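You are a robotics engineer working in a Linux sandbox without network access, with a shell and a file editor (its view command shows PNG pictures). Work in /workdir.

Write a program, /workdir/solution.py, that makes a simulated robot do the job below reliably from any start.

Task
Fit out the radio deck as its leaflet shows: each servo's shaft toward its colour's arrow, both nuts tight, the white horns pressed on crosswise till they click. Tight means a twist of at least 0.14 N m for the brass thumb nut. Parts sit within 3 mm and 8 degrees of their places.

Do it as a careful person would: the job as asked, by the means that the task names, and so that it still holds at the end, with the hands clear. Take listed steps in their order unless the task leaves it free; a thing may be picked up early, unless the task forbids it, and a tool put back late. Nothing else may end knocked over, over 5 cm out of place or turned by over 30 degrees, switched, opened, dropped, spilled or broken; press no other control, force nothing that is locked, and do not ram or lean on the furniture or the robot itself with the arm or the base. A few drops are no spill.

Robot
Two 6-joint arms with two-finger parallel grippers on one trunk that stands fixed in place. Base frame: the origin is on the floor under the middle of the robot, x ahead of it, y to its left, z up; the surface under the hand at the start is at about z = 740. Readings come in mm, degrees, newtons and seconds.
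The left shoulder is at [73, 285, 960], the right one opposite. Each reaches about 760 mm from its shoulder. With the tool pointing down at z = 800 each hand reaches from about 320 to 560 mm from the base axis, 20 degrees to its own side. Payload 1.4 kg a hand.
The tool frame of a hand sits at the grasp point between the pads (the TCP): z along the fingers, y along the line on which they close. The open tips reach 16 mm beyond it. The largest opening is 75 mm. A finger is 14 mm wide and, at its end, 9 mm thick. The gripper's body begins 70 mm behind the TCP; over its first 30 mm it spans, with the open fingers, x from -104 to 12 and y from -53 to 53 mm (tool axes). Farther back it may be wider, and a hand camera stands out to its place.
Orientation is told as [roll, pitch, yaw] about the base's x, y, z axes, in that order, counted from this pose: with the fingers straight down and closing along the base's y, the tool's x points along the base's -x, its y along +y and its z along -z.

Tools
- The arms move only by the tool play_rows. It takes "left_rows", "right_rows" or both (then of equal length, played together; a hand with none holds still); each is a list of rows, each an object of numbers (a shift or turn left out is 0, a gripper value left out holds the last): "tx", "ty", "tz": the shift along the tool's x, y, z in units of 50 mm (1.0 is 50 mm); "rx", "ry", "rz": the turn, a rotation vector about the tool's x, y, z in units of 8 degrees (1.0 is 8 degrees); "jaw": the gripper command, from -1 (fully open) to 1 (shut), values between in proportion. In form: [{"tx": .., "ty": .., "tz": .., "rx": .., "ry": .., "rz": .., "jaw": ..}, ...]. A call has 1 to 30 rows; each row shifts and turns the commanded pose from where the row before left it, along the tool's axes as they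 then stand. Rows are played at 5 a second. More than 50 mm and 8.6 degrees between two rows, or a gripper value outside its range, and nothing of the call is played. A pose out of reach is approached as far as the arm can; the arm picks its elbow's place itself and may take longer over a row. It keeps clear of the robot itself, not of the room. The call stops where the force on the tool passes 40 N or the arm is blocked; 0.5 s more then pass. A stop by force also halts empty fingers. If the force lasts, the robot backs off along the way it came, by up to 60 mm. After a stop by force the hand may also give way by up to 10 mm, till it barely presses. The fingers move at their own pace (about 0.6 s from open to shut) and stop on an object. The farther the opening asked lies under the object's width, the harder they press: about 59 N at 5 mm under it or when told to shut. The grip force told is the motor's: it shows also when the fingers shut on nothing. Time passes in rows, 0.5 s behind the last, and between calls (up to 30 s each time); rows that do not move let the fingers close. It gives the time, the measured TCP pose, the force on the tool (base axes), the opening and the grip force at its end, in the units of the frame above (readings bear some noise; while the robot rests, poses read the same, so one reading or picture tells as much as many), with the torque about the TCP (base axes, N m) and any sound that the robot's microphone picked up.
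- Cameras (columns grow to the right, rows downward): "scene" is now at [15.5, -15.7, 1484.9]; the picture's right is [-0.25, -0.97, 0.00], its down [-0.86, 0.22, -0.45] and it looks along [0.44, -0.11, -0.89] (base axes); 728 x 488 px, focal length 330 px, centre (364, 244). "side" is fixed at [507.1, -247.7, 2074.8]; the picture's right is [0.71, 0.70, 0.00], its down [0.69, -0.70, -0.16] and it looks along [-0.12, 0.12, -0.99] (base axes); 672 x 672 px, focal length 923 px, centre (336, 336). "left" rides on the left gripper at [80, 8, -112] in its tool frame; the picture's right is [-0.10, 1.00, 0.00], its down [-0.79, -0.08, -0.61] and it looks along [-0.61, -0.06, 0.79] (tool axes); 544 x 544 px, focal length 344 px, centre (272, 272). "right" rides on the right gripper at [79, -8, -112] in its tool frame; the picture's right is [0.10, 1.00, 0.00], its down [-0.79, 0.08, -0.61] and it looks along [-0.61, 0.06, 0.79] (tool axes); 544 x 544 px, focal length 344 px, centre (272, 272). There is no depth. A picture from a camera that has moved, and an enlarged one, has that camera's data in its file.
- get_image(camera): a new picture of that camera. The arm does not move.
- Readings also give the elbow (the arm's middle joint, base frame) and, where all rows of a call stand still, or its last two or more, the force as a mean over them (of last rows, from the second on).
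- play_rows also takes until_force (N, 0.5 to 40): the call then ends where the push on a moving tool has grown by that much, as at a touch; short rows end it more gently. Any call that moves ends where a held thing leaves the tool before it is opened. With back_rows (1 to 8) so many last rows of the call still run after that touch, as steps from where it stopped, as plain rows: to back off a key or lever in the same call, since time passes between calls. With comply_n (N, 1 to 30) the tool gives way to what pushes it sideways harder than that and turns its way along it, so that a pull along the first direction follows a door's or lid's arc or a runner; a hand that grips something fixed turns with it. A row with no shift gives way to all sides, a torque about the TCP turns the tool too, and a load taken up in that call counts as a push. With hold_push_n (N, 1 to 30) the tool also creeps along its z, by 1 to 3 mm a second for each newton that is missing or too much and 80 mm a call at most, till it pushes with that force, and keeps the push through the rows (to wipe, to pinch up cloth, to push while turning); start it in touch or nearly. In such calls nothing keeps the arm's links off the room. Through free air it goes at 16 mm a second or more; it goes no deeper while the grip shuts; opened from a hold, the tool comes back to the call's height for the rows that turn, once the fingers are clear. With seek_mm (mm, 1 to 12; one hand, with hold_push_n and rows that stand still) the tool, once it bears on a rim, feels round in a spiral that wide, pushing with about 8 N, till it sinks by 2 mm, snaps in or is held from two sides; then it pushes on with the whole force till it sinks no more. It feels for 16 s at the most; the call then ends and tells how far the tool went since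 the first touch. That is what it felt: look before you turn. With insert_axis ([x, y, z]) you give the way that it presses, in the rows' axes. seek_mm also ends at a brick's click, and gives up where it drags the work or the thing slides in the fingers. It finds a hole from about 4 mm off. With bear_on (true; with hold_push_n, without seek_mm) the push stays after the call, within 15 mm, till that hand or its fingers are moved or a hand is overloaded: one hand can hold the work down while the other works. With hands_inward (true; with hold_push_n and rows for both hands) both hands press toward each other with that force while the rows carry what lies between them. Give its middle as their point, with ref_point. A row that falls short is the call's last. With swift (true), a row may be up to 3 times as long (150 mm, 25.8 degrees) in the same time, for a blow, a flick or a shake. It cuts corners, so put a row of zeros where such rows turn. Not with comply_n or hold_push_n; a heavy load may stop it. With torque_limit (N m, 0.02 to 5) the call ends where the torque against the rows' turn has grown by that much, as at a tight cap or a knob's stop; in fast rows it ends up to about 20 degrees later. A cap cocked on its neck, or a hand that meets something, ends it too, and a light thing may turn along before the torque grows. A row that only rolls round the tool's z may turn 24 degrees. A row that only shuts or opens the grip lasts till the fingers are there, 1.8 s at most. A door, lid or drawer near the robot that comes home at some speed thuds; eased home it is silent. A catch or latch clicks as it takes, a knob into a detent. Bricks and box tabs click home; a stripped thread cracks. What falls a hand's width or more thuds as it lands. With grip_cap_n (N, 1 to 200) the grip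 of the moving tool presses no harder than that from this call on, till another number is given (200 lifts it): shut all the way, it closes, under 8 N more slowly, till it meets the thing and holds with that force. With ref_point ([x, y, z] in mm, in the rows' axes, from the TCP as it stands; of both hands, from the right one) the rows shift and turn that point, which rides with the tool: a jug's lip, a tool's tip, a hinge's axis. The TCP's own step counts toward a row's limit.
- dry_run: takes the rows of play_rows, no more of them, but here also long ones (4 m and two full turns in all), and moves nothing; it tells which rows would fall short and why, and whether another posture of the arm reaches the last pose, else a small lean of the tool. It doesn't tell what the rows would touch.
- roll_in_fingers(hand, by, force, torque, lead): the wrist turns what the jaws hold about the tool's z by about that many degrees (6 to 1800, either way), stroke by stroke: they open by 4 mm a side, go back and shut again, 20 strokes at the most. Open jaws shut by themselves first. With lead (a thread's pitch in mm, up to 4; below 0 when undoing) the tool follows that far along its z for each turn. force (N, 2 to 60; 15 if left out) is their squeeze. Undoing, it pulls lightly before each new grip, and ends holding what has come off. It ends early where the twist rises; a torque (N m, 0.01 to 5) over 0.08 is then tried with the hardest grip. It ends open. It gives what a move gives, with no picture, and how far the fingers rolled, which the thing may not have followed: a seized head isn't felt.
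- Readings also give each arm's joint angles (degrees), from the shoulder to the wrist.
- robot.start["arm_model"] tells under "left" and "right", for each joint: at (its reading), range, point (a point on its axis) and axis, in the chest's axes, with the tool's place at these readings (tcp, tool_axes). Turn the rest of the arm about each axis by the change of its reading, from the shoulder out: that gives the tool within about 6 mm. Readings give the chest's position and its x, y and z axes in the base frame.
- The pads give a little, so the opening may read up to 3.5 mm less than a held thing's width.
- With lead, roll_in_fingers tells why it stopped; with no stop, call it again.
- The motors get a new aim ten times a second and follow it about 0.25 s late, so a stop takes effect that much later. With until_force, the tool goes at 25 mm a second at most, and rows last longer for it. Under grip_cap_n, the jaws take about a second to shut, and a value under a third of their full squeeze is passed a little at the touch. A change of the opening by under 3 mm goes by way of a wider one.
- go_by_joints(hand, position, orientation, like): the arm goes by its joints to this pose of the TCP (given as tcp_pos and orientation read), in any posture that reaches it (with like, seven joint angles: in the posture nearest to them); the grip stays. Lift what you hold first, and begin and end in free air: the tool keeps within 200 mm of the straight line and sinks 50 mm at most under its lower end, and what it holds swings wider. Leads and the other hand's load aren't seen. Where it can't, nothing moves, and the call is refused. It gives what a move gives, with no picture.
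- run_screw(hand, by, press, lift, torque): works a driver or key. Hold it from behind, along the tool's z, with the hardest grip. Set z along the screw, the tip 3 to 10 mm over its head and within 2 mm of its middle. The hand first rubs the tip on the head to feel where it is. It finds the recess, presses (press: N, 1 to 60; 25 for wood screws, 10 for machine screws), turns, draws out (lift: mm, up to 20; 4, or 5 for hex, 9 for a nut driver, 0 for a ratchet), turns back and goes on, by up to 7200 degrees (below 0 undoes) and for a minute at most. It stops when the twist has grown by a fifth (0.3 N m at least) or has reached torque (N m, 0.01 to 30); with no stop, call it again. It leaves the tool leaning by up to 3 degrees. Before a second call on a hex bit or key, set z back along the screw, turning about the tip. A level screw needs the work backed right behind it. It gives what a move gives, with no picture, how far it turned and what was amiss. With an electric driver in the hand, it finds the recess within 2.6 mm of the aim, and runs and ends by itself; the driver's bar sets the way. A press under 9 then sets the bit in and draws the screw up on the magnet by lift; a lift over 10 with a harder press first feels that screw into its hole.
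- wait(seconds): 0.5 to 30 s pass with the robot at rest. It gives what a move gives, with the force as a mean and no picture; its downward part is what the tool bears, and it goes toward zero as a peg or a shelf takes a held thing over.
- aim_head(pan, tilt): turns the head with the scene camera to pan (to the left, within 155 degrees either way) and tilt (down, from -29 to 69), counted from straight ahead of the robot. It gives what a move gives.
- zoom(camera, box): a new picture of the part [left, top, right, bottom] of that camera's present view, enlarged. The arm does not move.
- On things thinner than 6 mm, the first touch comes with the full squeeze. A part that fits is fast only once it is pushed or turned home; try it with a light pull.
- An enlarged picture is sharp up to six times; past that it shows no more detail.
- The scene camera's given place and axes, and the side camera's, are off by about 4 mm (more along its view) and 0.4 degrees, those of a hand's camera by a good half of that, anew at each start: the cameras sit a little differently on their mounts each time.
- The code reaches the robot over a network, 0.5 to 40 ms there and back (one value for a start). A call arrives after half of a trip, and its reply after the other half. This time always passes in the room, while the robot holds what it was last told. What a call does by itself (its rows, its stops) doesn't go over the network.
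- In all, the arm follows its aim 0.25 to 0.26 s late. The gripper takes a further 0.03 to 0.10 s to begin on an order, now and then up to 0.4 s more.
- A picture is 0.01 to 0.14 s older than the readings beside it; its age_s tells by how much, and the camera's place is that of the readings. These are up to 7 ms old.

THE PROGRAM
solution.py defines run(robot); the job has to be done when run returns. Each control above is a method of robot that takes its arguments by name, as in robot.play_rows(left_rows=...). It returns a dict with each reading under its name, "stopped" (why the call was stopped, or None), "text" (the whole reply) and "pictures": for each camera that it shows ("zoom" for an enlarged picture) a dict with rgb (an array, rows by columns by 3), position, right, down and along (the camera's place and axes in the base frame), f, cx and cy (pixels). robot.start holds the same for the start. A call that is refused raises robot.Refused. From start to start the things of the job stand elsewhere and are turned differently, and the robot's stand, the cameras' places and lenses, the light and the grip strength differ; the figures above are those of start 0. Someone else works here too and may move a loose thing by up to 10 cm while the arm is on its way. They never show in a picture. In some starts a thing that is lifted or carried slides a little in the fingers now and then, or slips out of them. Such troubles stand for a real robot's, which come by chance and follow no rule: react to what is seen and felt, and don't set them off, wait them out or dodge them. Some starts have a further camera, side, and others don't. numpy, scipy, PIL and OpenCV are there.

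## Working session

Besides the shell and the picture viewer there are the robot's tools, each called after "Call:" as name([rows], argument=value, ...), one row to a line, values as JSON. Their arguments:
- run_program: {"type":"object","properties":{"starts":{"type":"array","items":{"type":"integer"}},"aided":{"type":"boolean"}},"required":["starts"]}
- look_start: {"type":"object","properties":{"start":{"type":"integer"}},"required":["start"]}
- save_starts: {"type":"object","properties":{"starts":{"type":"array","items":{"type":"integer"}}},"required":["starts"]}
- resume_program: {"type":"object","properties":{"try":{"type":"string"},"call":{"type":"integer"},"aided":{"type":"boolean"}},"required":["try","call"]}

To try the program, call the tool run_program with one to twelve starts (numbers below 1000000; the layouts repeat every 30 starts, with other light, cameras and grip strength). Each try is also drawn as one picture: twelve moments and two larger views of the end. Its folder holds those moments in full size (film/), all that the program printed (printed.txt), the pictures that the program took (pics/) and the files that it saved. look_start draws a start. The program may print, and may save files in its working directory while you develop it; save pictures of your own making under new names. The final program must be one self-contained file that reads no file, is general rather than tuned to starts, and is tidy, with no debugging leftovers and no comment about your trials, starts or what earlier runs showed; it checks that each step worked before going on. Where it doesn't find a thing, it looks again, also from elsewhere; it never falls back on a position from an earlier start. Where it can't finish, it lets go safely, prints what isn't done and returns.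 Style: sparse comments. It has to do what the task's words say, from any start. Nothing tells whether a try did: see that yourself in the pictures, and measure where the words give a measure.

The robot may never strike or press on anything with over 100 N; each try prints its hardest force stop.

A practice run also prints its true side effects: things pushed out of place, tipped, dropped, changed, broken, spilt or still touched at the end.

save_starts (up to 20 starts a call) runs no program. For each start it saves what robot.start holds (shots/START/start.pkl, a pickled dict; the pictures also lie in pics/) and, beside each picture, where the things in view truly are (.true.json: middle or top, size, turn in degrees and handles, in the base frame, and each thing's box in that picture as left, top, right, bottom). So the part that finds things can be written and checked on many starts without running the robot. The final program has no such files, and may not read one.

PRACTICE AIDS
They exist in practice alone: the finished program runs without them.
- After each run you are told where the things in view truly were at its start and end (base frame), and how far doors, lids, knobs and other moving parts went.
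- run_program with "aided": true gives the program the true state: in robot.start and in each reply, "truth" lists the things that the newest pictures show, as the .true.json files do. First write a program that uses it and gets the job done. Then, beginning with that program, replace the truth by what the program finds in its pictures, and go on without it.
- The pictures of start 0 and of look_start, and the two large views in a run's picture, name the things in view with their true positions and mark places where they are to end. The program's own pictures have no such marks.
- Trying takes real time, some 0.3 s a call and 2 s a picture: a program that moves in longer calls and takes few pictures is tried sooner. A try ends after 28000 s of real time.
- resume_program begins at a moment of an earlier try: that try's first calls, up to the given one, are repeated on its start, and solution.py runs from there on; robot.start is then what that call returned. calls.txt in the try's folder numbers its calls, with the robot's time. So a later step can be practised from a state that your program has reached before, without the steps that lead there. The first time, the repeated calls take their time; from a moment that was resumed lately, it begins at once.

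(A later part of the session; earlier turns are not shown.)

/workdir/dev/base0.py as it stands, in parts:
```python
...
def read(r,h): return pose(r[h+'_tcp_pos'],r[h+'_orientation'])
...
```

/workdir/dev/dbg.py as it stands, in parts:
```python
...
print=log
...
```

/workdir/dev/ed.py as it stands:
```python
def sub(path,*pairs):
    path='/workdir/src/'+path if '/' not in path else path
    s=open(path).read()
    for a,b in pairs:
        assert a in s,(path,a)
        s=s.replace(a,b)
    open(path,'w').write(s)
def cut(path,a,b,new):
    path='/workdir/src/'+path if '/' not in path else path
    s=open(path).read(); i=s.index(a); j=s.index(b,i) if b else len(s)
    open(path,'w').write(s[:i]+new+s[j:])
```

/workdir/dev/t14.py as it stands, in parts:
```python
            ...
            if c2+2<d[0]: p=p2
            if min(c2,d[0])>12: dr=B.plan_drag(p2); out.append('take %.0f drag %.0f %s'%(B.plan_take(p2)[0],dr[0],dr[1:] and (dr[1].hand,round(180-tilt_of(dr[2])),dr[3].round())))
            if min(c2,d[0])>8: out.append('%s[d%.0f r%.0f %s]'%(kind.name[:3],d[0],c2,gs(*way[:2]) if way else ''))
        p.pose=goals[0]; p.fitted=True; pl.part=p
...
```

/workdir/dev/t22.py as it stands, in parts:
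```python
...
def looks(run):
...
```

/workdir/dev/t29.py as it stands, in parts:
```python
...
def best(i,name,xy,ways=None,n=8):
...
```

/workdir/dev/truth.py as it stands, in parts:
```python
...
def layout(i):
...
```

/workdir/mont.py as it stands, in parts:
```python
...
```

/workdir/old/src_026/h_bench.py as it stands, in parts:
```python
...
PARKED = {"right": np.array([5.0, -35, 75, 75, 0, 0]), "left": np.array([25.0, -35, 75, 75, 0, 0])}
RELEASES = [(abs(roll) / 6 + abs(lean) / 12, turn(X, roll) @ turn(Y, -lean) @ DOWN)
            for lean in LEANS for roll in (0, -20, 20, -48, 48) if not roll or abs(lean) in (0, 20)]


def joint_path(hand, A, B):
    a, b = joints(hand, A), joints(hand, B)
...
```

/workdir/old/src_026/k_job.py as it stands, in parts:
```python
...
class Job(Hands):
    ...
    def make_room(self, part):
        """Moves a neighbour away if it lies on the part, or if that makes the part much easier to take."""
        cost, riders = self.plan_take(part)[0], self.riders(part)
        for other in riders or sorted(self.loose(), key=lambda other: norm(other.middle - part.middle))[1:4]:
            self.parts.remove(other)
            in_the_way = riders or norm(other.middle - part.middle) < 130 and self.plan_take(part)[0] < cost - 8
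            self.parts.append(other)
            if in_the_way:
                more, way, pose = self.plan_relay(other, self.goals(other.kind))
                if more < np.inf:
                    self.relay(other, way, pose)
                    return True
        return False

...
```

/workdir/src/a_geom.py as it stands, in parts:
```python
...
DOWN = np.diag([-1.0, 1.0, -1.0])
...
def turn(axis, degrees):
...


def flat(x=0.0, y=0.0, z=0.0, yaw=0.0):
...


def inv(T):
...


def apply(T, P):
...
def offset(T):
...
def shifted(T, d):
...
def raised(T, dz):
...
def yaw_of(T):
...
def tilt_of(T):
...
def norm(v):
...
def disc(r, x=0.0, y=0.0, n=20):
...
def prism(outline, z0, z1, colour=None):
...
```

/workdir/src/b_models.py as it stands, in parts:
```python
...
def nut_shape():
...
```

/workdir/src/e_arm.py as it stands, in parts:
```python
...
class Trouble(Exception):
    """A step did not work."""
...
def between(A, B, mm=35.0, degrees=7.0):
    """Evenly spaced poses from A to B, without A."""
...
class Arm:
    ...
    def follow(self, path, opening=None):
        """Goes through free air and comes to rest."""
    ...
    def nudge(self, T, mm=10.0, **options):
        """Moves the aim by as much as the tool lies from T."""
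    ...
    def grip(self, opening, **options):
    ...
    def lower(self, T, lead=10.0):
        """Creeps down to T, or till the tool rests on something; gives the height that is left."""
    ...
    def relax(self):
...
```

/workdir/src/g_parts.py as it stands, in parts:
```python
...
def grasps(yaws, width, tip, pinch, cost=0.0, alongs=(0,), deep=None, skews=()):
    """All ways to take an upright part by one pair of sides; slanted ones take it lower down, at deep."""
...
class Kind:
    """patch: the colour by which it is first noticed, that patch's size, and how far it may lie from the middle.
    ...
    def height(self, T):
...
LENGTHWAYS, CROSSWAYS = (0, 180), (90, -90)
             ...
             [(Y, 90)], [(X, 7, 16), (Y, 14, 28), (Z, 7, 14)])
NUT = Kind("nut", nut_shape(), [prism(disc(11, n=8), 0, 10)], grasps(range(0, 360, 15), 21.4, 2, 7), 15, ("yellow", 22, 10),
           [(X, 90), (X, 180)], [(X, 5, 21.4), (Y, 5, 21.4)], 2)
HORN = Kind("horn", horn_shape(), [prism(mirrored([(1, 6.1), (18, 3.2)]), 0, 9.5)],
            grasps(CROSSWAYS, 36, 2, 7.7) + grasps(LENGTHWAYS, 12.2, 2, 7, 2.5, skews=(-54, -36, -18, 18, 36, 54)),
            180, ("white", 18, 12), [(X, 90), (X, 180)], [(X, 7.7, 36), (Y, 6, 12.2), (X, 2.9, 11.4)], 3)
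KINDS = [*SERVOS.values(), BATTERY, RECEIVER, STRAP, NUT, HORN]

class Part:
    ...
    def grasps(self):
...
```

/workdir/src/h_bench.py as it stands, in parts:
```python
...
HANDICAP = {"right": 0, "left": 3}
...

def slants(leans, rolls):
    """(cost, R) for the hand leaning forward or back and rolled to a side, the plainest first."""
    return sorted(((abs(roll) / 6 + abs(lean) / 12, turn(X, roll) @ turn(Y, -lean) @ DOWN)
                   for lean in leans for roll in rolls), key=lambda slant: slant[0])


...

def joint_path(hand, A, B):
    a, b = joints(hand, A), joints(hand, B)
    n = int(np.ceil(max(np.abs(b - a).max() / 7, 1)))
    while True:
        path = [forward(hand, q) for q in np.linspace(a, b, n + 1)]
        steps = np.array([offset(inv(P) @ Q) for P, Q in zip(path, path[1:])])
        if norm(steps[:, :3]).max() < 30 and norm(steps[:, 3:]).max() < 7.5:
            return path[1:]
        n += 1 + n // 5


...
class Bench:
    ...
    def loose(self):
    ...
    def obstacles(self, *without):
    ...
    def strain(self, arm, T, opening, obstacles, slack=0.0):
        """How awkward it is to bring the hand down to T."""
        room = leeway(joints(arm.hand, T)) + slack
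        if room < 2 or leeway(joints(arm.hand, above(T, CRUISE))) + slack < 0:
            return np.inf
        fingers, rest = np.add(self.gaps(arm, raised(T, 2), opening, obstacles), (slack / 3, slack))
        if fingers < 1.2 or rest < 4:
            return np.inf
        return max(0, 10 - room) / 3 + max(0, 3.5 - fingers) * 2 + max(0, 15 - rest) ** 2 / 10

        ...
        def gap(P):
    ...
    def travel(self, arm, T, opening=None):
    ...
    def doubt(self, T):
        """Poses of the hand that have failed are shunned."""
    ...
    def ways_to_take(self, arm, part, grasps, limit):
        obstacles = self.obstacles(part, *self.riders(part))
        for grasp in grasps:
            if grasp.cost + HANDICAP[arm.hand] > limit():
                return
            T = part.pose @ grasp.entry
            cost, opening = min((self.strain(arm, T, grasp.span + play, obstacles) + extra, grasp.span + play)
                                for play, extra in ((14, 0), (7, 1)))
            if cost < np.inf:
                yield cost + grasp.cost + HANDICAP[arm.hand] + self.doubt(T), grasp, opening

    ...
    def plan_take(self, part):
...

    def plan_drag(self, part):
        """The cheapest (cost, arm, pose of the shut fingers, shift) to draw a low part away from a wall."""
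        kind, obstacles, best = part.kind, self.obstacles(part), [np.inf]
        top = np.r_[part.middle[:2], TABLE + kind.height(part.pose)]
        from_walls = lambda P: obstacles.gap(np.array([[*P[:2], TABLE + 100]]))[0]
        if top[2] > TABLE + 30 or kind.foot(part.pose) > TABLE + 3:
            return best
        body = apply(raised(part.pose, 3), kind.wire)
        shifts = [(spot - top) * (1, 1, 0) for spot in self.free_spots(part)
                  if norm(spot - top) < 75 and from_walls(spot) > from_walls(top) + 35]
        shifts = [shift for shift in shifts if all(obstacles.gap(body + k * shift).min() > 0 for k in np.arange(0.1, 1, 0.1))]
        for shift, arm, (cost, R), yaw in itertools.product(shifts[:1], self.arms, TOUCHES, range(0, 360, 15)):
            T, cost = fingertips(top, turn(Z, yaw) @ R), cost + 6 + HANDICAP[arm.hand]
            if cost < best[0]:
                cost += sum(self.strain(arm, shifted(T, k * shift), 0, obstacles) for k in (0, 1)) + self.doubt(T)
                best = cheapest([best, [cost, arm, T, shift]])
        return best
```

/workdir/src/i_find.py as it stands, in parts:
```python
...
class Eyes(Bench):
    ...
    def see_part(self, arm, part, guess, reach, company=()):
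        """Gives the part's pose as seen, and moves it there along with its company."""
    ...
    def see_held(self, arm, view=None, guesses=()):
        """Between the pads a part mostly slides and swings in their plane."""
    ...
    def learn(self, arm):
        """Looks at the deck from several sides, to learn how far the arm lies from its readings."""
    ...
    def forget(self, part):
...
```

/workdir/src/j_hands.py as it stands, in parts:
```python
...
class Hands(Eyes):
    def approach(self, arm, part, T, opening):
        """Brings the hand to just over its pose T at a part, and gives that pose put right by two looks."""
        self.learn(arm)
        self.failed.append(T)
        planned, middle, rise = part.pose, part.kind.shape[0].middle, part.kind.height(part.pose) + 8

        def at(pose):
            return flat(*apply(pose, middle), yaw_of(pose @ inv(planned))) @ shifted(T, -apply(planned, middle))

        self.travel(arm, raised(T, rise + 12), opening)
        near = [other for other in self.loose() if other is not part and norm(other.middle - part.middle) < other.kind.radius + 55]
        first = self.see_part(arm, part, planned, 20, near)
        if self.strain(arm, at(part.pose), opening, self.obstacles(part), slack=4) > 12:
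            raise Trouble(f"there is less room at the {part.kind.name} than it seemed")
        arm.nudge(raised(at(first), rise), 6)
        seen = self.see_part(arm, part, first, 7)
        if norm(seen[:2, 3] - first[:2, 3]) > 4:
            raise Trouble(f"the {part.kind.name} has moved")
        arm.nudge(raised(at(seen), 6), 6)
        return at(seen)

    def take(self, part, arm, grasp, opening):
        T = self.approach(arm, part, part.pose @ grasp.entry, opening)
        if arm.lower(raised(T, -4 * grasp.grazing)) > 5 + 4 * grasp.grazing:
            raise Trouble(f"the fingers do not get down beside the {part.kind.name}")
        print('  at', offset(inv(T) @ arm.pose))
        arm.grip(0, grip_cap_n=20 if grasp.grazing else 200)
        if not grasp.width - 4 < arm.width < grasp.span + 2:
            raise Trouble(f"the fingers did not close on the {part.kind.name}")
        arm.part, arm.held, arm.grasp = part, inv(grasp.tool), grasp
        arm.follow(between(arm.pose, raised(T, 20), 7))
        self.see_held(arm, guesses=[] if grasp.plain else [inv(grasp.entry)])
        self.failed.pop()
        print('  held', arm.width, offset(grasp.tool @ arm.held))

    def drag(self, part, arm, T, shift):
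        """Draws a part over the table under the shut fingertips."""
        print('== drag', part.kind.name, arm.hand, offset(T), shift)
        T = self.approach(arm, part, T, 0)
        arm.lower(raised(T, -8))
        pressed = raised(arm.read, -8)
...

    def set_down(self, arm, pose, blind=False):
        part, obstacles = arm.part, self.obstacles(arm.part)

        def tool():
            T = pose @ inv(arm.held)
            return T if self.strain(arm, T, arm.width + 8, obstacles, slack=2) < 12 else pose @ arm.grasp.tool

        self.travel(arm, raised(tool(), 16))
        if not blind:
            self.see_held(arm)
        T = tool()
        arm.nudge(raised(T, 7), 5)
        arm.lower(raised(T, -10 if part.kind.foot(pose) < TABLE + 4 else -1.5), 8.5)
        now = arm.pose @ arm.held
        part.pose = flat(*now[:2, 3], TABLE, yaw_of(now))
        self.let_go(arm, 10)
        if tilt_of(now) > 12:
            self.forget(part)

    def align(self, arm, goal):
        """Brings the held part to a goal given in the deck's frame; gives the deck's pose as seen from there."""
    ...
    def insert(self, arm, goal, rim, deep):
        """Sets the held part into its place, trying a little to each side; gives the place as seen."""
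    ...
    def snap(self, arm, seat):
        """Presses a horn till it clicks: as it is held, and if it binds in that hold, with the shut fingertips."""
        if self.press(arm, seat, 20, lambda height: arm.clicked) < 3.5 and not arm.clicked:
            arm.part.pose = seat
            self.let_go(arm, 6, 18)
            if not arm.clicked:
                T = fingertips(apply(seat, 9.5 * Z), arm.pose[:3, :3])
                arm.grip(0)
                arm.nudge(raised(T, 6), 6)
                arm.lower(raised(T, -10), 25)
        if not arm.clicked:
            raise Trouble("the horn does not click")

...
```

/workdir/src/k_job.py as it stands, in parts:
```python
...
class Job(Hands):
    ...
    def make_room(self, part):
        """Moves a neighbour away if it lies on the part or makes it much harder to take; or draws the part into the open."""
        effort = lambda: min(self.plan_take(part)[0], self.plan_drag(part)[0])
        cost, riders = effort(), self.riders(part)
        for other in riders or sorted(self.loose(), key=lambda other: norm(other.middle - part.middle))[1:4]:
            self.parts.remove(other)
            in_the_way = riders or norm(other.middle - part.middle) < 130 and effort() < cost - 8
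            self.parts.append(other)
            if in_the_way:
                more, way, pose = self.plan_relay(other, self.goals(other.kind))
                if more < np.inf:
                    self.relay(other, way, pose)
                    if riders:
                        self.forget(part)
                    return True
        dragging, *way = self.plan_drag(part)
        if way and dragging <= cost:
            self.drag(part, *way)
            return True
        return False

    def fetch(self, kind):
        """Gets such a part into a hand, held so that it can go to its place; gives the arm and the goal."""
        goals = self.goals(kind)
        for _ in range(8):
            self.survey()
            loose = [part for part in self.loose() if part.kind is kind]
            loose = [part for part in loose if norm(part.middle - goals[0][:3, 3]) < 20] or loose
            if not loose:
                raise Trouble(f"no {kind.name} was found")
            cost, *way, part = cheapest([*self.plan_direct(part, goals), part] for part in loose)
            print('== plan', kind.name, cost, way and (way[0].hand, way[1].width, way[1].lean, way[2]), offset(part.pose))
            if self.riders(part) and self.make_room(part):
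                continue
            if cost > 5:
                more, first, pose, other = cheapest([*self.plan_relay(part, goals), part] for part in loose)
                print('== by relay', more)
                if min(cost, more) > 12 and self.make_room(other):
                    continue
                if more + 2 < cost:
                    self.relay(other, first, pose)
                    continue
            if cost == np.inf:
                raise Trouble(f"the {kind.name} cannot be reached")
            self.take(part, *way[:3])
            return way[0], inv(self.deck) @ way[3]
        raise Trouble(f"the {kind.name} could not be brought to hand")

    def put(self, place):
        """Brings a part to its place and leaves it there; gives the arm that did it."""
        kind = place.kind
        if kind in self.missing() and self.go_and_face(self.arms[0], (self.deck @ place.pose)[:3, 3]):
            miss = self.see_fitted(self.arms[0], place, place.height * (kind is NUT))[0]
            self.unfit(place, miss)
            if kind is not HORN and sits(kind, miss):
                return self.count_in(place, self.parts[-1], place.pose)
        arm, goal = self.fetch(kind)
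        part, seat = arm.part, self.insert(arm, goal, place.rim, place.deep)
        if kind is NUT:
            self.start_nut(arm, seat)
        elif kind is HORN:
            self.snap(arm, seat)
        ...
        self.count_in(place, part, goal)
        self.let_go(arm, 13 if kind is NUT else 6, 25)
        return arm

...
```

View /tmp/m.png

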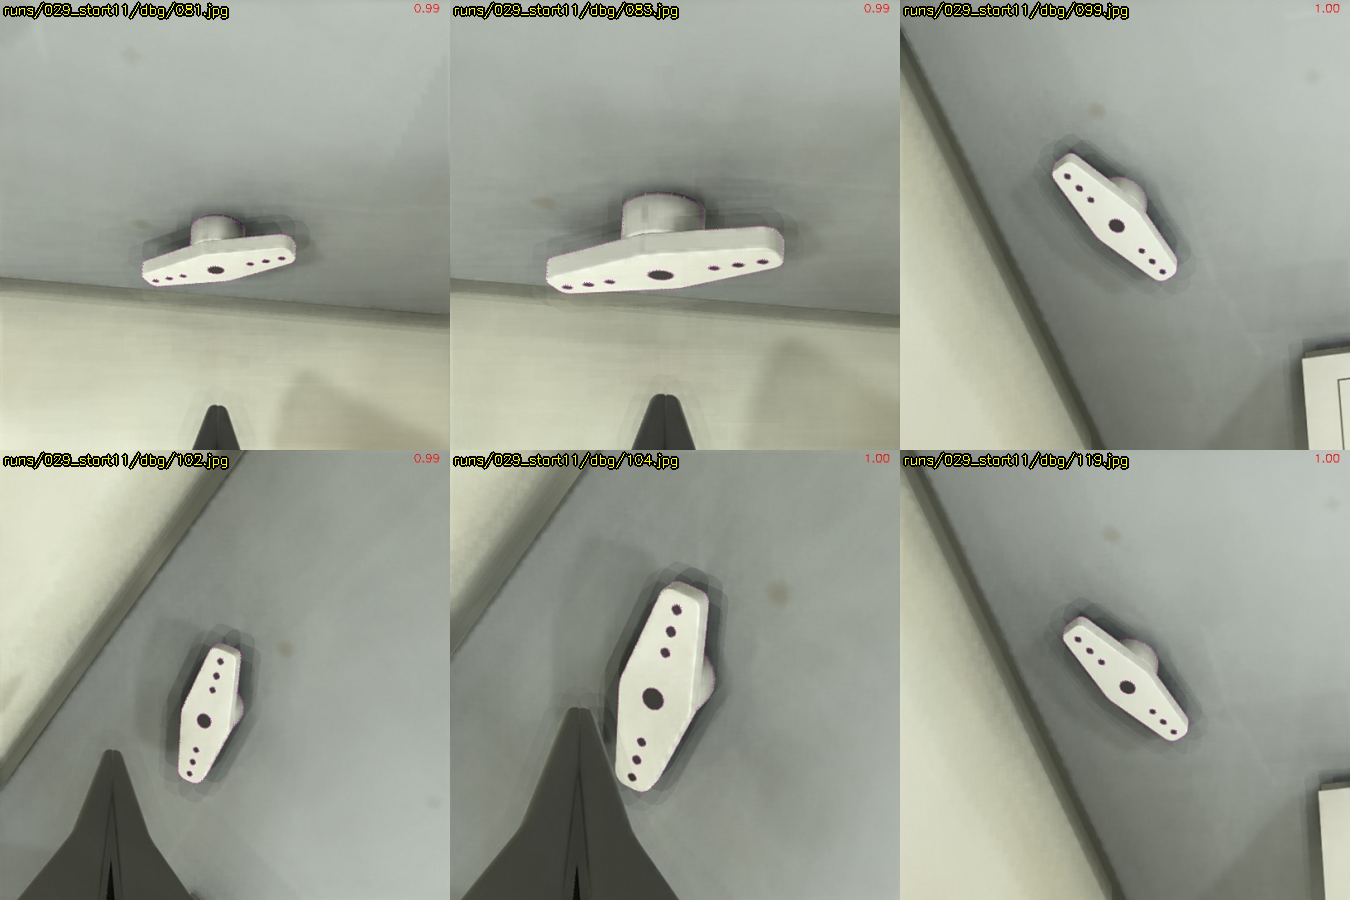

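```bash
cd /workdir; for s in 15 17 19; do echo "-- $s"; grep -E "== (plan|by relay|relay)|TROUBLE|play_rows.*(stopped|leant)" runs/028_start$s/log.txt | tail -9 | cut -c1-190; done; cat dev/t29.py; cd dev; python - <<'EOF'
from truth import layout
for i in range(30):
    L=layout(i); hx,hy=L['holder']
    print(i,[(n,round(y-(hy-345)),round(x-hx),round(yaw)) for n,x,y,z,yaw,t in L['things'] if y-(hy-345)<45])
EOF
```

```text
-- 15
424 == plan nut inf [] [ 507.  -424.4  740.    -0.     0.    -4. ]
424 == by relay inf
424 TROUBLE the nut cannot be reached
426 == plan nut inf [] [ 507.  -424.4  740.    -0.     0.    -4. ]
426 == by relay inf
426 TROUBLE the nut cannot be reached
428 == plan nut inf [] [ 507.  -424.4  740.    -0.     0.    -4. ]
428 == by relay inf
428 TROUBLE the nut cannot be reached
-- 17
848 == plan horn inf [] [ 517.7 -574.9  740.     0.    -0.    55.6]
848 == by relay inf
848 TROUBLE the horn cannot be reached
850 == plan horn inf [] [ 517.7 -574.9  740.     0.    -0.    55.6]
850 == by relay inf
850 TROUBLE the horn cannot be reached
852 == plan horn inf [] [ 517.7 -574.9  740.     0.    -0.    55.6]
852 == by relay inf
852 TROUBLE the horn cannot be reached
-- 19
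440 == plan nut inf [] [ 246.7 -427.5  740.     0.     0.     6.8]
440 == by relay inf
440 TROUBLE the nut cannot be reached
442 == plan nut inf [] [ 246.7 -427.5  740.     0.     0.     6.8]
442 == by relay inf
442 TROUBLE the nut cannot be reached
444 == plan nut inf [] [ 246.7 -427.5  740.     0.     0.     6.8]
444 == by relay inf
444 TROUBLE the nut cannot be reached
from t14 import *
def best(i,name,xy,ways=None,n=8):
    B=bench(i); p=min([p for p in B.parts if p.kind.name==name],key=lambda p:norm(p.pose[:2,3]-xy)); B.parts=[p]
    ob=B.obstacles(p); out=[]; a=B.arms[0]
    for g in ways or p.grasps:
        T=p.pose@g.entry; l=leeway(joints('right',T))
        if l<-2: continue
        f,r=B.gaps(a,raised(T,2),g.span+7,ob); out.append((min(l-2,(f-1.2)*3,r-4),l,leeway(joints('right',above(T,CRUISE))),f,r,g,T))
    for m,l,l2,f,r,g,T in sorted(out,key=lambda o:-o[0])[:n]: print(i,name,'m %.1f lee %.0f %.0f f %.1f r %.1f'%(m,l,l2,f,r),g.width,g.lean,'span %.0f cost %.0f'%(g.span,g.cost),'z',T[:3,2],'y',T[:3,1],'q',joints('right',T).round())
if __name__=='__main__':
    best(15,'nut',(525,-424)); best(17,'horn',(532,-572)); best(11,'horn',(483,-460),n=3); best(19,'nut',(254,-422),n=3)
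0 []
1 []
2 []
3 []
4 [('receiver', 35, -24, 23)]
5 [('nut', 38, -130, -71)]
6 []
7 []
8 [('nut', 30, -122, 8)]
9 []
10 []
11 [('receiver', 37, -161, -33), ('horn', 35, -7, 30)]
12 [('nut', 44, -161, 135)]
13 [('nut', 29, -297, -21)]
14 []
15 [('nut', 38, -66, 92), ('nut', 21, -15, 165)]
16 [('battery', 41, -244, -96)]
17 [('horn', 23, -158, -124)]
18 []
19 [('nut', 40, -148, 99), ('nut', 23, -286, 130)]
20 [('nut', 44, -92, -8)]
21 [('nut', 32, -257, 101)]
22 [('nut', 43, -270, -81)]
23 []
24 [('nut', 37, -194, -178)]
25 []
26 []
27 [('receiver', 42, -24, -96)]
28 []
29 []
```

```bash
cd /workdir/dev; cat > t33.py <<'EOF'
from t29 import *
nut=grasps(range(0,360,15),21.4,2,7,alongs=(0,-5,5))+grasps(range(0,360,15),21.4,5,8.5,alongs=(0,-5,5))
horn=grasps(LENGTHWAYS,10,2,7,alongs=(-10,10,-15,15,-19,19),skews=())
if sys.argv[1]=='a':
    best(15,'nut',(525,-424),nut); best(19,'nut',(254,-422),nut)
else:
    best(17,'horn',(532,-572),horn); best(11,'horn',(483,-460),horn,n=4);  best(11,'horn',(483,-460),n=4); best(8,'nut',(418,-415),n=3); best(13,'nut',(243,-416),n=3)
EOF
python t33.py a > /tmp/a.txt & python t33.py b > /tmp/b.txt; wait; cat /tmp/a.txt /tmp/b.txt; cat /workdir/src/d_kin.py
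```

```text
15 nut m 5.7 lee 30 21 f 7.0 r 9.7 21.4 50 span 21 cost 9 z [-0.   -0.77 -0.64] y [ 1. -0.  0.] q [-1. 58. 75. 45. 50. 88.]
15 nut m 3.6 lee 28 5 f 4.5 r 7.6 21.4 50 span 22 cost 12 z [-0.09 -0.77 -0.64] y [ 0.99 -0.   -0.14] q [-1. 66. 60. 60. 50. 88.]
15 nut m 3.6 lee 30 30 f 4.5 r 7.6 21.4 50 span 22 cost 12 z [ 0.09 -0.77 -0.64] y [ 0.99 -0.    0.14] q [-1. 52. 88. 30. 50. 88.]
15 nut m 3.2 lee 31 22 f 7.0 r 7.2 21.4 50 span 21 cost 8 z [-0.   -0.77 -0.64] y [ 1. -0.  0.] q [-2. 58. 76. 44. 50. 87.]
15 nut m 3.2 lee 28 6 f 4.5 r 7.2 21.4 50 span 22 cost 11 z [-0.09 -0.77 -0.64] y [ 0.99 -0.   -0.14] q [-2. 66. 61. 60. 50. 87.]
15 nut m 3.2 lee 31 31 f 4.5 r 7.2 21.4 50 span 22 cost 11 z [ 0.09 -0.77 -0.64] y [ 0.99 -0.    0.14] q [-2. 52. 88. 29. 50. 87.]
15 nut m 2.9 lee 30 30 f 3.8 r 6.9 21.4 50 span 22 cost 12 z [ 0.09 -0.77 -0.64] y [ 0.99 -0.    0.14] q [-1. 52. 88. 30. 50. 88.]
15 nut m 2.9 lee 29 6 f 3.8 r 6.9 21.4 50 span 22 cost 11 z [-0.09 -0.77 -0.64] y [ 0.99 -0.   -0.14] q [-2. 66. 61. 59. 50. 87.]
19 nut m 5.1 lee 48 26 f 3.5 r 9.1 21.4 -30 span 22 cost 8 z [-0.31 -0.41 -0.86] y [-0.64  0.76 -0.14] q [ -5.  37. 127.  34.  26. -39.]
19 nut m 4.3 lee 48 26 f 4.2 r 8.3 21.4 -30 span 22 cost 8 z [-0.31 -0.41 -0.86] y [-0.64  0.76 -0.14] q [ -5.  36. 127.  33.  26. -39.]
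19 nut m 3.6 lee 19 31 f 4.5 r 7.6 21.4 50 span 22 cost 12 z [ 0.04 -0.77 -0.64] y [ 0.98  0.17 -0.14] q [ -2.  18. 156.  -1.  50.  71.]
19 nut m 3.2 lee 24 24 f 7.0 r 7.2 21.4 50 span 21 cost 9 z [-0.07 -0.76 -0.64] y [ 1.   -0.09  0.  ] q [ -3.  20. 151.  11.  50.  94.]
19 nut m 3.2 lee 17 24 f 4.5 r 7.2 21.4 50 span 22 cost 12 z [ 0.02 -0.77 -0.64] y [ 0.99 -0.09  0.14] q [ -2.  17. 158.  -0.  50.  94.]
19 nut m 3.1 lee 16 26 f 4.5 r 7.1 21.4 50 span 22 cost 11 z [ 0.02 -0.77 -0.64] y [ 0.99 -0.09  0.14] q [ -4.  17. 159.  -3.  50.  92.]
19 nut m 3.1 lee 12 26 f 7.0 r 7.1 21.4 50 span 21 cost 9 z [ 0.13 -0.75 -0.64] y [0.98 0.17 0.  ] q [ -4.  15. 163. -14.  48.  69.]
19 nut m 3.0 lee 25 25 f 4.5 r 7.0 21.4 50 span 22 cost 12 z [-0.16 -0.76 -0.64] y [ 0.99 -0.09 -0.14] q [ -3.  25. 144.  22.  50.  93.]
17 horn m 5.4 lee 7 -12 f 3.4 r 9.4 10 -30 span 11 cost 12 z [-0.08 -0.55 -0.83] y [-0.8   0.54 -0.28] q [-15.  81.  33.  61.  33. -68.]
17 horn m 2.5 lee 5 -12 f 3.4 r 9.4 10 -30 span 11 cost 13 z [-0.08 -0.55 -0.83] y [-0.8   0.54 -0.28] q [-15.  83.  30.  63.  33. -68.]
17 horn m 1.6 lee 8 -7 f 3.7 r 5.6 10 40 span 11 cost 15 z [-0.18 -0.65 -0.74] y [ 0.8  -0.54  0.28] q [-19.  70.  48.  59.  43. 110.]
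17 horn m 0.7 lee 23 3 f 3.4 r 4.7 10 -20 span 11 cost 11 z [ 0.02 -0.43 -0.9 ] y [-0.8   0.54 -0.28] q [-17.  72.  49.  51.  24. -72.]
17 horn m -0.3 lee 2 -12 f 3.4 r 9.4 10 -30 span 11 cost 13 z [-0.08 -0.55 -0.83] y [-0.8   0.54 -0.28] q [-14.  84.  27.  65.  33. -67.]
17 horn m -1.4 lee 1 -12 f 3.7 r 5.7 10 50 span 11 cost 15 z [-0.28 -0.73 -0.62] y [ 0.8  -0.54  0.28] q [-17.  82.  28.  76.  52. 117.]
17 horn m -1.7 lee 8 -2 f 3.7 r 2.3 10 40 span 11 cost 14 z [-0.18 -0.65 -0.74] y [ 0.8  -0.54  0.28] q [-19.  70.  49.  58.  42. 110.]
17 horn m -2.6 lee 24 5 f 3.4 r 1.4 10 -20 span 11 cost 11 z [ 0.02 -0.43 -0.9 ] y [-0.8   0.54 -0.28] q [-17.  71.  50.  50.  24. -72.]
11 horn m 0.4 lee 45 23 f 3.5 r 4.4 10 -10 span 11 cost 9 z [-0.01 -0.32 -0.95] y [-0.48  0.83 -0.28] q [-12.  54.  80.  43.  19. -41.]
11 horn m -1.9 lee 54 31 f 3.5 r 2.1 10 0 span 11 cost 7 z [ 0.14 -0.24 -0.96] y [-0.48  0.83 -0.28] q [-11.  51.  85.  34.  12. -43.]
11 horn m -2.4 lee 45 22 f 3.5 r 1.6 10 -10 span 11 cost 9 z [-0.01 -0.32 -0.95] y [-0.48  0.83 -0.28] q [-11.  55.  79.  43.  19. -40.]
11 horn m -5.5 lee 53 31 f 3.5 r -1.5 10 0 span 11 cost 8 z [ 0.14 -0.24 -0.96] y [-0.48  0.83 -0.28] q [-11.  52.  83.  35.  12. -42.]
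11 horn m 7.2 lee 31 26 f 4.0 r 11.2 12.2 45 span 34 cost 14 z [-0.07 -0.7  -0.71] y [ 0.99 -0.1   0.  ] q [-8. 52. 87. 40. 45. 87.]
11 horn m 2.7 lee 29 26 f 4.0 r 6.7 12.2 50 span 34 cost 14 z [-0.08 -0.76 -0.64] y [ 0.99 -0.1   0.  ] q [-7. 53. 86. 39. 50. 89.]
11 horn m 2.7 lee 28 25 f 4.0 r 6.7 12.2 50 span 34 cost 15 z [-0.08 -0.76 -0.64] y [ 0.99 -0.1   0.  ] q [-6. 53. 86. 40. 50. 90.]
11 horn m 2.7 lee 30 27 f 4.0 r 6.7 12.2 50 span 34 cost 15 z [-0.08 -0.76 -0.64] y [ 0.99 -0.1   0.  ] q [-8. 53. 87. 39. 50. 88.]
8 nut m 7.0 lee 24 4 f 3.5 r 13.9 21.4 -30 span 22 cost 8 z [-0.32 -0.4  -0.86] y [-0.61  0.78 -0.14] q [ -3.  62.  73.  64.  25. -35.]
8 nut m 5.0 lee 12 -8 f 3.5 r 9.0 21.4 -30 span 22 cost 8 z [-0.41 -0.31 -0.86] y [-0.39  0.91 -0.14] q [ -6.  69.  59.  76.  20. -23.]
8 nut m 3.9 lee 40 31 f 3.7 r 7.9 21.4 -35 span 21 cost 6 z [-0.07 -0.57 -0.82] y [-0.99  0.12  0.  ] q [  3.  49. 104.  34.  34. -78.]
13 nut m 7.0 lee 40 17 f 3.5 r 12.4 21.4 -30 span 22 cost 8 z [-0.31 -0.41 -0.86] y [-0.62  0.77 -0.14] q [ -4.  48. 102.  48.  25. -36.]
13 nut m 4.6 lee 30 9 f 3.5 r 8.6 21.4 -30 span 22 cost 8 z [-0.41 -0.31 -0.86] y [-0.4   0.9  -0.14] q [ -7.  53.  92.  58.  21. -25.]
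13 nut m 3.1 lee 40 38 f 3.7 r 7.1 21.4 -35 span 21 cost 6 z [-0.06 -0.57 -0.82] y [-0.99  0.1   0.  ] q [  4.  39. 126.  21.  34. -78.]


# ---------------------------------------------------------------- arm geometry

BASE = {"right": np.array([60.0, -300.0, 960.0]), "left": np.array([60.0, 300.0, 960.0])}
SHOULDER, UPPER, FORE, CRANK, WRIST = 20.0, 264.0, 252.3, 13.76, 73.9
TOOL = np.array([43.8, 0.0, 166.5])
LOWEST = np.array([-148, -88, CRANK + 12, -88, -88, -118])
HIGHEST = np.array([148, 118, 175, 88, 88, 118])


def links(hand, q):
    """Elbow, wrist and tool for joint angles counted as on the right arm, the fifth from its middle."""
    a, b = np.radians([q[1], q[1] + q[2] - CRANK])
    plane = turn((0, 0, 1), q[0])
    elbow = BASE[hand] + plane @ [SHOULDER + UPPER * np.sin(a), 0, UPPER * np.cos(a)]
    W = plane @ turn((0, 1, 0), q[1] + q[2] + q[3] - 180)
    wrist = elbow + plane @ [FORE * np.sin(b), 0, FORE * np.cos(b)] - WRIST * W[:, 2]
    R = W @ turn((1, 0, 0), -q[4]) @ turn((0, 0, 1), -q[5]) @ DOWN
    return elbow, frame(wrist, W), frame(wrist + R @ TOOL, R)


def forward(hand, q):
    return links(hand, q)[2]


def leeway(q):
    """Degrees to the nearest joint stop or to the stretched elbow; below zero out of reach."""
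    return min((q - LOWEST).min(), (HIGHEST - q).min())


def joints(hand, T):
    """Joint angles for one pose or a stack of poses."""
    R = T[..., :3, :3]
    w = T[..., :3, 3] - R @ TOOL - BASE[hand]
    q1 = np.arctan2(w[..., 1], w[..., 0])
    out = np.stack([np.cos(q1), np.sin(q1), 0 * q1], -1)
    side = np.stack([-np.sin(q1), np.cos(q1), 0 * q1], -1)
    z = R[..., 2]
    pitch = np.arctan2(-(z * out).sum(-1), -z[..., 2])
    q5 = -np.arcsin(np.clip((z * side).sum(-1), -1, 1))
    q6 = np.arctan2((R[..., 0] * side).sum(-1), (R[..., 1] * side).sum(-1))
    r = (w * out).sum(-1) - SHOULDER + WRIST * np.sin(pitch)
    h = w[..., 2] + WRIST * np.cos(pitch)
    bend = np.arccos(np.clip((r * r + h * h - UPPER ** 2 - FORE ** 2) / (2 * UPPER * FORE), -1, 1))
    q2 = np.arctan2(r, h) - np.arctan2(FORE * np.sin(bend), UPPER + FORE * np.cos(bend))
    q3 = bend + np.radians(CRANK)
    return np.degrees(np.stack([q1, q2, q3, np.pi + pitch - q2 - q3, q5, q6], -1))
```

```bash
cd /workdir; awk '$1>=76 && $1<=90' runs/029_start8/log.txt | cut -c1-330; awk '$1>=76 && $1<=90' runs/029_start8/moves.txt | cut -c1-150; awk '$1>=52 && $1<=75' runs/029_start19/log.txt | cut -c1-130;  d=runs/029_start19/dbg; ls $d | grep jpg | tail -8
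```

```text
76   sight horn 0.99 [-0.1  0.3  0.1  0.9 -0.  -0.1]
76   held 34.6 [-0.1  0.3  0.1  0.9 -0.  -0.1]
80   sight horn 0.91 [ 0.  -0.2 -0.2 -0.2 -0.  -0.1]
88     play_rows {'right_rows': 4} [312.7, 89.4, 792.0] [9.7, 38.8, 159.5] F [2.4, -0.9, -1.5] T [0.08, -0.01, 0.03] w 46.4 0.1 right hand out of reach, approached as far as the arm can: row 4 (row 4: the arm would meet the robot's body; short by 8.0 mm and 0.0 degrees)
88 TROUBLE the right arm was stopped on its way
90 == plan horn 0.21815369906416374 ('right', 36, 0, np.float64(50.0)) [328.4  93.4 740.    0.    0.   50.1]
78 r 31 [321.4  98.5 779.8] aim-read [-1.5 -0.3 -2.6] [-0.1  0.1 -0.5] Fz 0.7 Tz 0.01 w 34.6
79 r 1 [321.4  98.4 779.9] aim-read [-1.5 -0.2 -2.7] [-0.1  0.1 -0.5] Fz -0.4 Tz -0.02 w 34.6
81 r 3 [320.   97.4 767.9] aim-read [-1.6  0.7 -2.2] [ 0.  -0.  -0.4] Fz 0.6 Tz -0.02 w 34.6
82 r 1 [320.2  97.9 765.1] aim-read [-1.8  0.5 -2.4] [ 0.1 -0.2 -0.3] Fz 1.5 Tz -0.04 w 34.6
83 r 1 [320.2  98.4 765.3] aim-read [-2.   0.3 -5.5] [ 0.  -0.3 -0.3] Fz 2.1 Tz -0.03 w 34.6
84 r 1 [320.2  98.4 765.3] aim-read [-2.1  0.2 -8.5] [ 0.  -0.4 -0.3] Fz 2.0 Tz 0.01 w 34.6
85 r 1 [321.5  97.5 765.4] aim-read [-1.3  0.9 -1.2] [ 0.2  0.  -0.2] Fz 0.0 Tz 0.03 w 34.6
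86 r 1 [321.2  97.3 765.5] aim-read [ 0.3  0.2 -1.1] [-0.1 -0.   0.1] Fz -0.5 Tz -0.02 w 34.6
87 r 1 [321.2  96.1 765.5] aim-read [ 0.3  1.3 -1.1] [ 0.1 -0.   0.2] Fz 0.5 Tz 0.0 w 46.4
88 r 4 [312.3  99.8 786.3] aim-read [0. 0. 0.] [0. 0. 0.] Fz -1.5 Tz 0.03 w 46.4
89 r 1 [312.  101.  790.1] aim-read [ 0.3 -1.2 -3.8] [-0.  -0.   0.2] Fz -1.6 Tz 0.07 w 54.3
90 r 7 [308.8 105.8 894.4] aim-read [ 3.9 -2.3 -5. ] [-0.5 -0.2  0.4] Fz -1.7 Tz 0.0 w 54.3
54   sight nut 0.88 [-4.1  1.   1.2  0.3  0.3 -6.1]
54   sight battery 0.99 [-1.2  1.1 -1.1 -0.2  1.3 -0.2]
56   sight nut 0.09 [-1.  -6.  -0.6  0.1  0.   7.2]
56 TROUBLE the nut is not where it was
62   sight nut 0.95 [ 0.9 -0.6 -0.8  0.1 -0.   0.4]
62 == plan nut 19.853510460132195 ('right', 21.4, 50, np.float64(35.4)) [ 245.8 -427.2  740.     0.     0.     0.4]
62 == by relay 31.357724588324295
65   sight nut 0.97 [-3.5 -0.8  1.1  0.2  0.   7.6]
65   sight battery 0.99 [ 0.3 -1.4 -0.9 -0.3  1.3 -0.1]
67   sight nut 0.97 [-0.6  0.7 -0.  -0.1  0.4  0.2]
70   at [ 0.4  0.1 -0.9 -0.2  0.1 -0.2]
71     play_rows {'right_rows': 1, 'grip_cap_n': 200} [253.9, -417.8, 756.5] [6.7, -48.6, -89.3] F [-0.8, 1.2, 0.9] T [0.0, 0.01, 
74   sight nut 0.94 [ 0.2 -5.4 -1.1  6.5  1.2  0.8]
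74   held 19.9 [ 0.2 -5.4 -1.1  6.5  1.2  0.8]
74 FETCHED nut
051.jpg
054.jpg
056.jpg
061.jpg
062.jpg
065.jpg
067.jpg
074.jpg
```

```bash
cd /workdir; d=runs/029_start19/dbg; python mont.py /tmp/m.png 3 450 $d/054.jpg $d/056.jpg $d/065.jpg $d/067.jpg $d/074.jpg runs/029_start29/dbg/096.jpg; awk '$1>=52 && $1<=75' runs/029_start19/moves.txt | cut -c1-150
```

```text
52 r 23 [ 247.3 -417.6  788.4] aim-read [-0.2 -2.1 -1.1] [-0.1 -0.3  0. ] Fz 0.7 Tz 0.02 w 35.0
53 r 1 [ 247.2 -417.6  788.4] aim-read [-0.1 -2.1 -1.1] [-0.1 -0.3  0. ] Fz 1.2 Tz 0.03 w 35.0
55 r 3 [ 243.7 -419.1  776.2] aim-read [-0.1 -1.6 -0.9] [ 0.4 -0.3  0.1] Fz 0.9 Tz 0.04 w 35.0
57 r 1 [ 243.5 -419.5  775.2] aim-read [ 0.1 -1.2  0.2] [ 0.2  0.  -0.1] Fz 0.2 Tz -0.05 w 43.1
58 r 8 [ 241.1 -419.4  888.3] aim-read [ 2.5 -0.1  1.8] [-0.4  0.1  0.3] Fz -0.2 Tz 0.02 w 43.1
59 r 16 [ 252.3 -321.8  928.6] aim-read [ 2.1 -0.1  0.7] [-0.4 -0.1 -0.2] Fz -1.0 Tz 0.0 w 74.9
60 r 1 [ 252.3 -321.8  928.5] aim-read [ 2.1 -0.1  0.7] [-0.4 -0.1 -0.3] Fz 0.0 Tz 0.0 w 74.9
63 r 23 [ 247.6 -418.8  788.7] aim-read [-1.8 -0.1 -1.6] [ 0.2 -0.1 -0.2] Fz 0.8 Tz 0.01 w 34.8
64 r 1 [ 247.6 -418.8  788.7] aim-read [-1.8 -0.1 -1.6] [ 0.2 -0.1 -0.2] Fz 0.7 Tz 0.02 w 34.8
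66 r 3 [ 239.4 -420.   775.4] aim-read [-0.   0.  -0.5] [-0.   0.2 -0.4] Fz 0.5 Tz 0.0 w 34.8
68 r 2 [ 240.4 -419.1  764.9] aim-read [ 0.1 -0.1 -1. ] [ 0.   0.2 -0.4] Fz 1.7 Tz -0.02 w 34.8
69 r 1 [ 240.4 -419.1  761.7] aim-read [ 0.2 -0.2 -0.7] [ 0.   0.1 -0.3] Fz 0.1 Tz 0.0 w 34.8
70 r 1 [ 240.5 -418.3  758.6] aim-read [ 0.2 -1.1 -0.5] [ 0.2  0.1 -0.1] Fz 1.6 Tz -0.01 w 34.8
71 r 1 [ 239.7 -419.1  757.9] aim-read [ 1.  -0.3  0.3] [-0.2  0.  -0.3] Fz 0.9 Tz -0.02 w 19.9
72 r 3 [ 238.8 -417.9  776.8] aim-read [ 1.7 -1.4  1.6] [-0.4 -0.3  0.5] Fz -2.1 Tz 0.01 w 19.9
73 r 1 [ 238.6 -418.2  776.7] aim-read [ 1.9 -1.1  1.7] [-0.4 -0.3  0.5] Fz -0.2 Tz 0.0 w 19.9
75 r 3 [ 235.5 -417.5  803.9] aim-read [ 3.1 -0.8  3. ] [-0.2 -0.1  0.1] Fz -2.3 Tz -0.04 w 19.9
```

View /tmp/m.png

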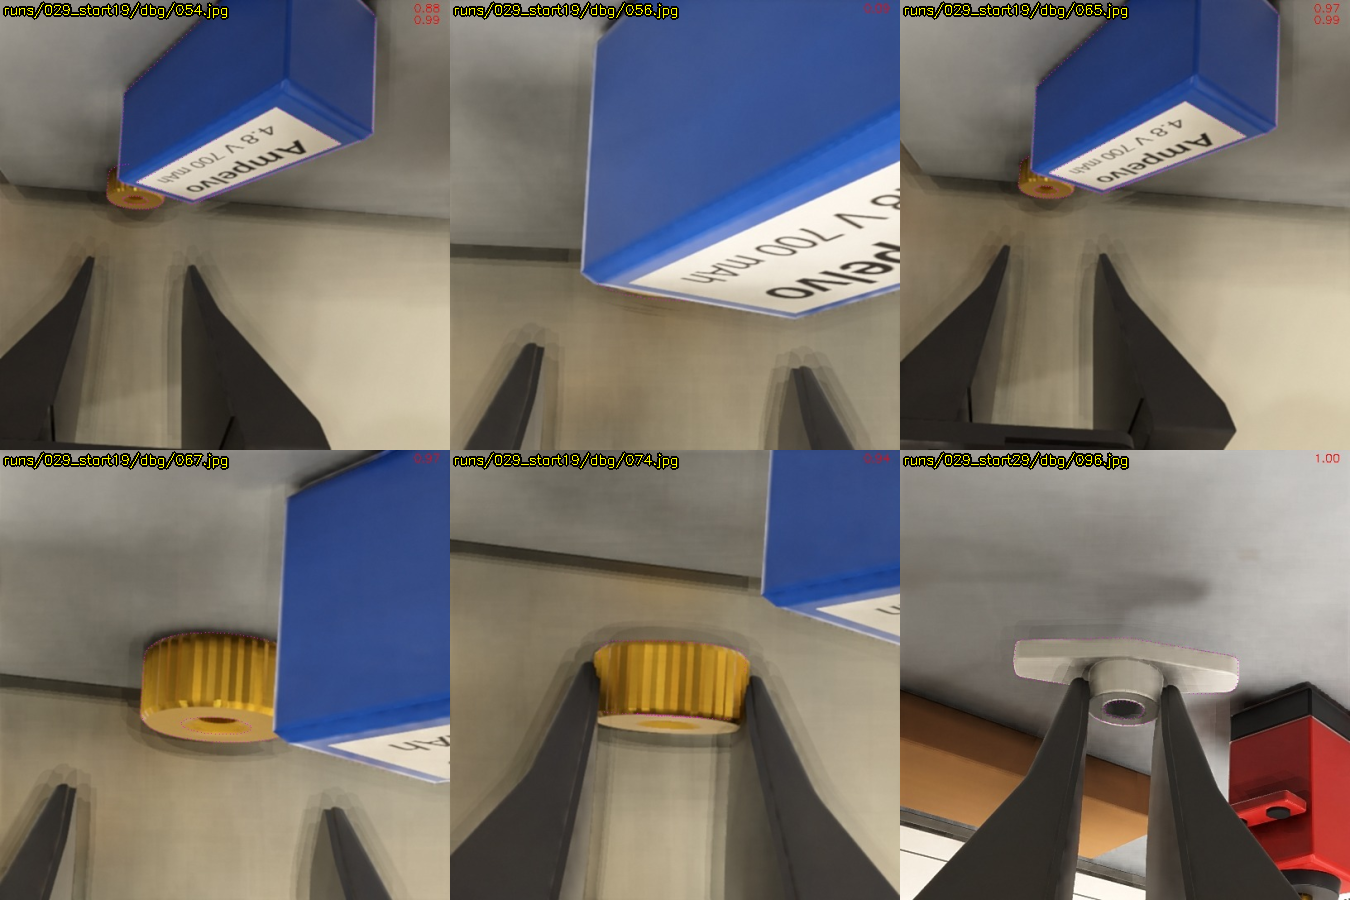

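```bash
cd /workdir; cat > /tmp/e2.py <<'EOF'
import sys; sys.path.insert(0,'/workdir/dev')
from ed import sub,cut
s=open('/workdir/src/h_bench.py').read(); open('/workdir/src/h_bench.py','w').write(s[:s.index('\n    def plan_drag')])
cut('h_bench.py','''

def slants(''','def joint_path','''RELEASES = [(abs(roll) / 6 + abs(lean) / 12, turn(X, roll) @ turn(Y, -lean) @ DOWN)
            for lean in range(-45, 65, 5) for roll in (0, -20, 20, -48, 48) if not roll or abs(lean) in (0, 20)]


''')
sub('h_bench.py',('if fingers < 1.2 or rest < 4:','if fingers < 1.2 or rest < -1:'),
('''                yield cost + grasp.cost + HANDICAP[arm.hand] + self.doubt(T), grasp, opening''',
'''                view = np.linspace(part.middle, (T @ arm.mount)[:3, 3] + 20 * Z, 20)[2:]
                cost += self.doubt(T) + 10 * (obstacles.gap(view).min() < 0)
                yield cost + grasp.cost + HANDICAP[arm.hand], grasp, opening'''))
sub('g_parts.py',('''NUT = Kind("nut", nut_shape(), [prism(disc(11, n=8), 0, 10)], grasps(range(0, 360, 15), 21.4, 2, 7), 15, ("yellow", 22, 10),
           [(X, 90), (X, 180)], [(X, 5, 21.4), (Y, 5, 21.4)], 2)''','''NUT = Kind("nut", nut_shape(), [prism(disc(11, n=8), 0, 10)], grasps(range(0, 360, 15), 21.4, 2, 7, alongs=(0, -4, 4)),
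           15, ("yellow", 22, 10), [(X, 90), (X, 180)], [(X, 5, 21.4), (Y, 5, 21.4)], 2)'''),
('''skews=(-54, -36, -18, 18, 36, 54)),
''','''skews=(-54, -36, -18, 18, 36, 54))
            + grasps(LENGTHWAYS, 10.5, 2, 7, 2.5, alongs=(-10, 10, -15, 15)),
'''))
cut('j_hands.py','    def approach(self','    def set_down(self','''    def approach(self, arm, part, T, opening):
        """Brings the hand to just over its pose T at a part, and gives that pose put right by two looks."""
        planned, middle, rise = part.pose, part.kind.shape[0].middle, part.kind.height(part.pose) + 8
        bearable = max(12, self.strain(arm, T, opening, self.obstacles(part, *self.riders(part))))

        def at(pose):
            return flat(*apply(pose, middle), yaw_of(pose @ inv(planned))) @ shifted(T, -apply(planned, middle))

        self.travel(arm, raised(T, rise + 12), opening)
        near = [other for other in self.loose() if other is not part and norm(other.middle - part.middle) < other.kind.radius + 55]
        first = self.see_part(arm, part, planned, 20, near)
        if self.strain(arm, at(part.pose), opening, self.obstacles(part), slack=4) > bearable:
            raise Trouble(f"there is less room at the {part.kind.name} than it seemed")
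        arm.nudge(raised(at(first), rise), 6)
        seen = self.see_part(arm, part, first, 7)
        if norm(seen[:2, 3] - first[:2, 3]) > 4:
            raise Trouble(f"the {part.kind.name} has moved")
        arm.nudge(raised(at(seen), 6), 6)
        return at(seen)

    def take(self, part, arm, grasp, opening):
        self.learn(arm)
        self.failed.append(part.pose @ grasp.entry)
        T = self.approach(arm, part, part.pose @ grasp.entry, opening)
        if arm.lower(raised(T, -4 * grasp.grazing)) > 5 + 4 * grasp.grazing:
            raise Trouble(f"the fingers do not get down beside the {part.kind.name}")
        print('  at', offset(inv(T) @ arm.pose))
        arm.grip(0, grip_cap_n=20 if grasp.grazing else 200)
        if not grasp.width - 4 < arm.width < grasp.span + 2:
            raise Trouble(f"the fingers did not close on the {part.kind.name}")
        arm.part, arm.held, arm.grasp = part, inv(grasp.tool), grasp
        arm.follow(between(arm.pose, raised(T, 20), 7))
        self.see_held(arm, guesses=[] if grasp.plain else [inv(grasp.entry)])
        self.failed.pop()
        print('  held', arm.width, offset(grasp.tool @ arm.held))

    @staticmethod
    def let_go(arm, play=6):
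        arm.relax()
        arm.grip(arm.width + 1.5 + play)
        arm.part, T = None, arm.pose
        backward = abs(T[2, 1]) > 0.25 or tilt_of(T @ arm.held) > 12
        arm.follow(between(T, shifted(T, -25 * (T[:3, 2] if backward else -Z)), 9))

''')
sub('j_hands.py',('''        self.let_go(arm, 10)
        if tilt_of(now) > 12:
            self.forget(part)
''','''        if tilt_of(now) > 12:
            self.forget(part)
        self.let_go(arm, 10)
'''),('self.let_go(arm, 6, 18)','self.let_go(arm)'))
sub('k_job.py',('self.let_go(arm, 13 if kind is NUT else 6, 25)','self.let_go(arm, 13 if kind is NUT else 6)'),
('''if it lies on the part or makes it much harder to take; or draws the part into the open."""
        effort = lambda: min(self.plan_take(part)[0], self.plan_drag(part)[0])
        cost, riders = effort(), self.riders(part)''','''if it lies on the part or makes it much harder to take."""
        cost, riders = self.plan_take(part)[0], self.riders(part)'''),
('and effort() < cost - 8','and self.plan_take(part)[0] < cost - 8'),
('''        dragging, *way = self.plan_drag(part)
        if way and dragging <= cost:
            self.drag(part, *way)
            return True
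''',''),
('''                if min(cost, more) > 12 and self.make_room(other):''','''                if min(cost, more) > 12 and any(map(self.make_room, loose if more == np.inf else [other])):'''))
sub('/workdir/dev/t14.py',('''            if min(c2,d[0])>12: dr=B.plan_drag(p2); out.append('take %.0f drag %.0f %s'%(B.plan_take(p2)[0],dr[0],dr[1:] and (dr[1].hand,round(180-tilt_of(dr[2])),dr[3].round())))
''',''))
EOF
python /tmp/e2.py; sed -n 1,16p src/h_bench.py; cd dev; (python t14.py 4 5 6 8 11 13 21 > /tmp/a.txt 2>&1 & python t14.py 15 17 19 3 27 > /tmp/b.txt 2>&1; wait); cat /tmp/a.txt /tmp/b.txt | cut -c1-300
```

```text
# ---------------------------------------------------------------- planning and moving about

CRUISE = TABLE + 150
HANDICAP = {"right": 0, "left": 3}
PARKED = {"right": np.array([5.0, -35, 75, 75, 0, 0]), "left": np.array([25.0, -35, 75, 75, 0, 0])}
RELEASES = [(abs(roll) / 6 + abs(lean) / 12, turn(X, roll) @ turn(Y, -lean) @ DOWN)
            for lean in range(-45, 65, 5) for roll in (0, -20, 20, -48, 48) if not roll or abs(lean) in (0, 20)]


def joint_path(hand, A, B):
    a, b = joints(hand, A), joints(hand, B)
    n = int(np.ceil(max(np.abs(b - a).max() / 7, 1)))
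    while True:
        path = [forward(hand, q) for q in np.linspace(a, b, n + 1)]
4 5s red[d9 r8 40/40], rec[d19 r10 24/0*]
5 14s red[dinf r9 20/50], nut[d9 r8 21/45*], hor[d10 r9 12/30], hor[d10 r9 10/25*]
6 10s gre[dinf r9 20/45], rec[d15 r15 48/45]
8 21s nut[d15 r9 21/-30*], hor[dinf rinf ]
11 7s rec[d21 r14 24/40*], hor[dinf r16 12/45*]
13 18s nut[d13 r10 21/-30*], hor[d11 r16 L12/0*]
21 26s rec[d25 r9 24/50], nut[d13 r9 21/-20*]
15 31s nut[d17 r22 21/50]
17 24s yel[dinf r12 40/50*], red[dinf r8 20/0*], hor[d20 r10 12/-15*], hor[dinf r31 12/-35*]
19 50s nut[d18 r14 21/-30*]
3 8s bat[d25 r10 48/-20*]
27 5s rec[d14 r9 24/-30*], bat[dinf r11 24/30*]
```

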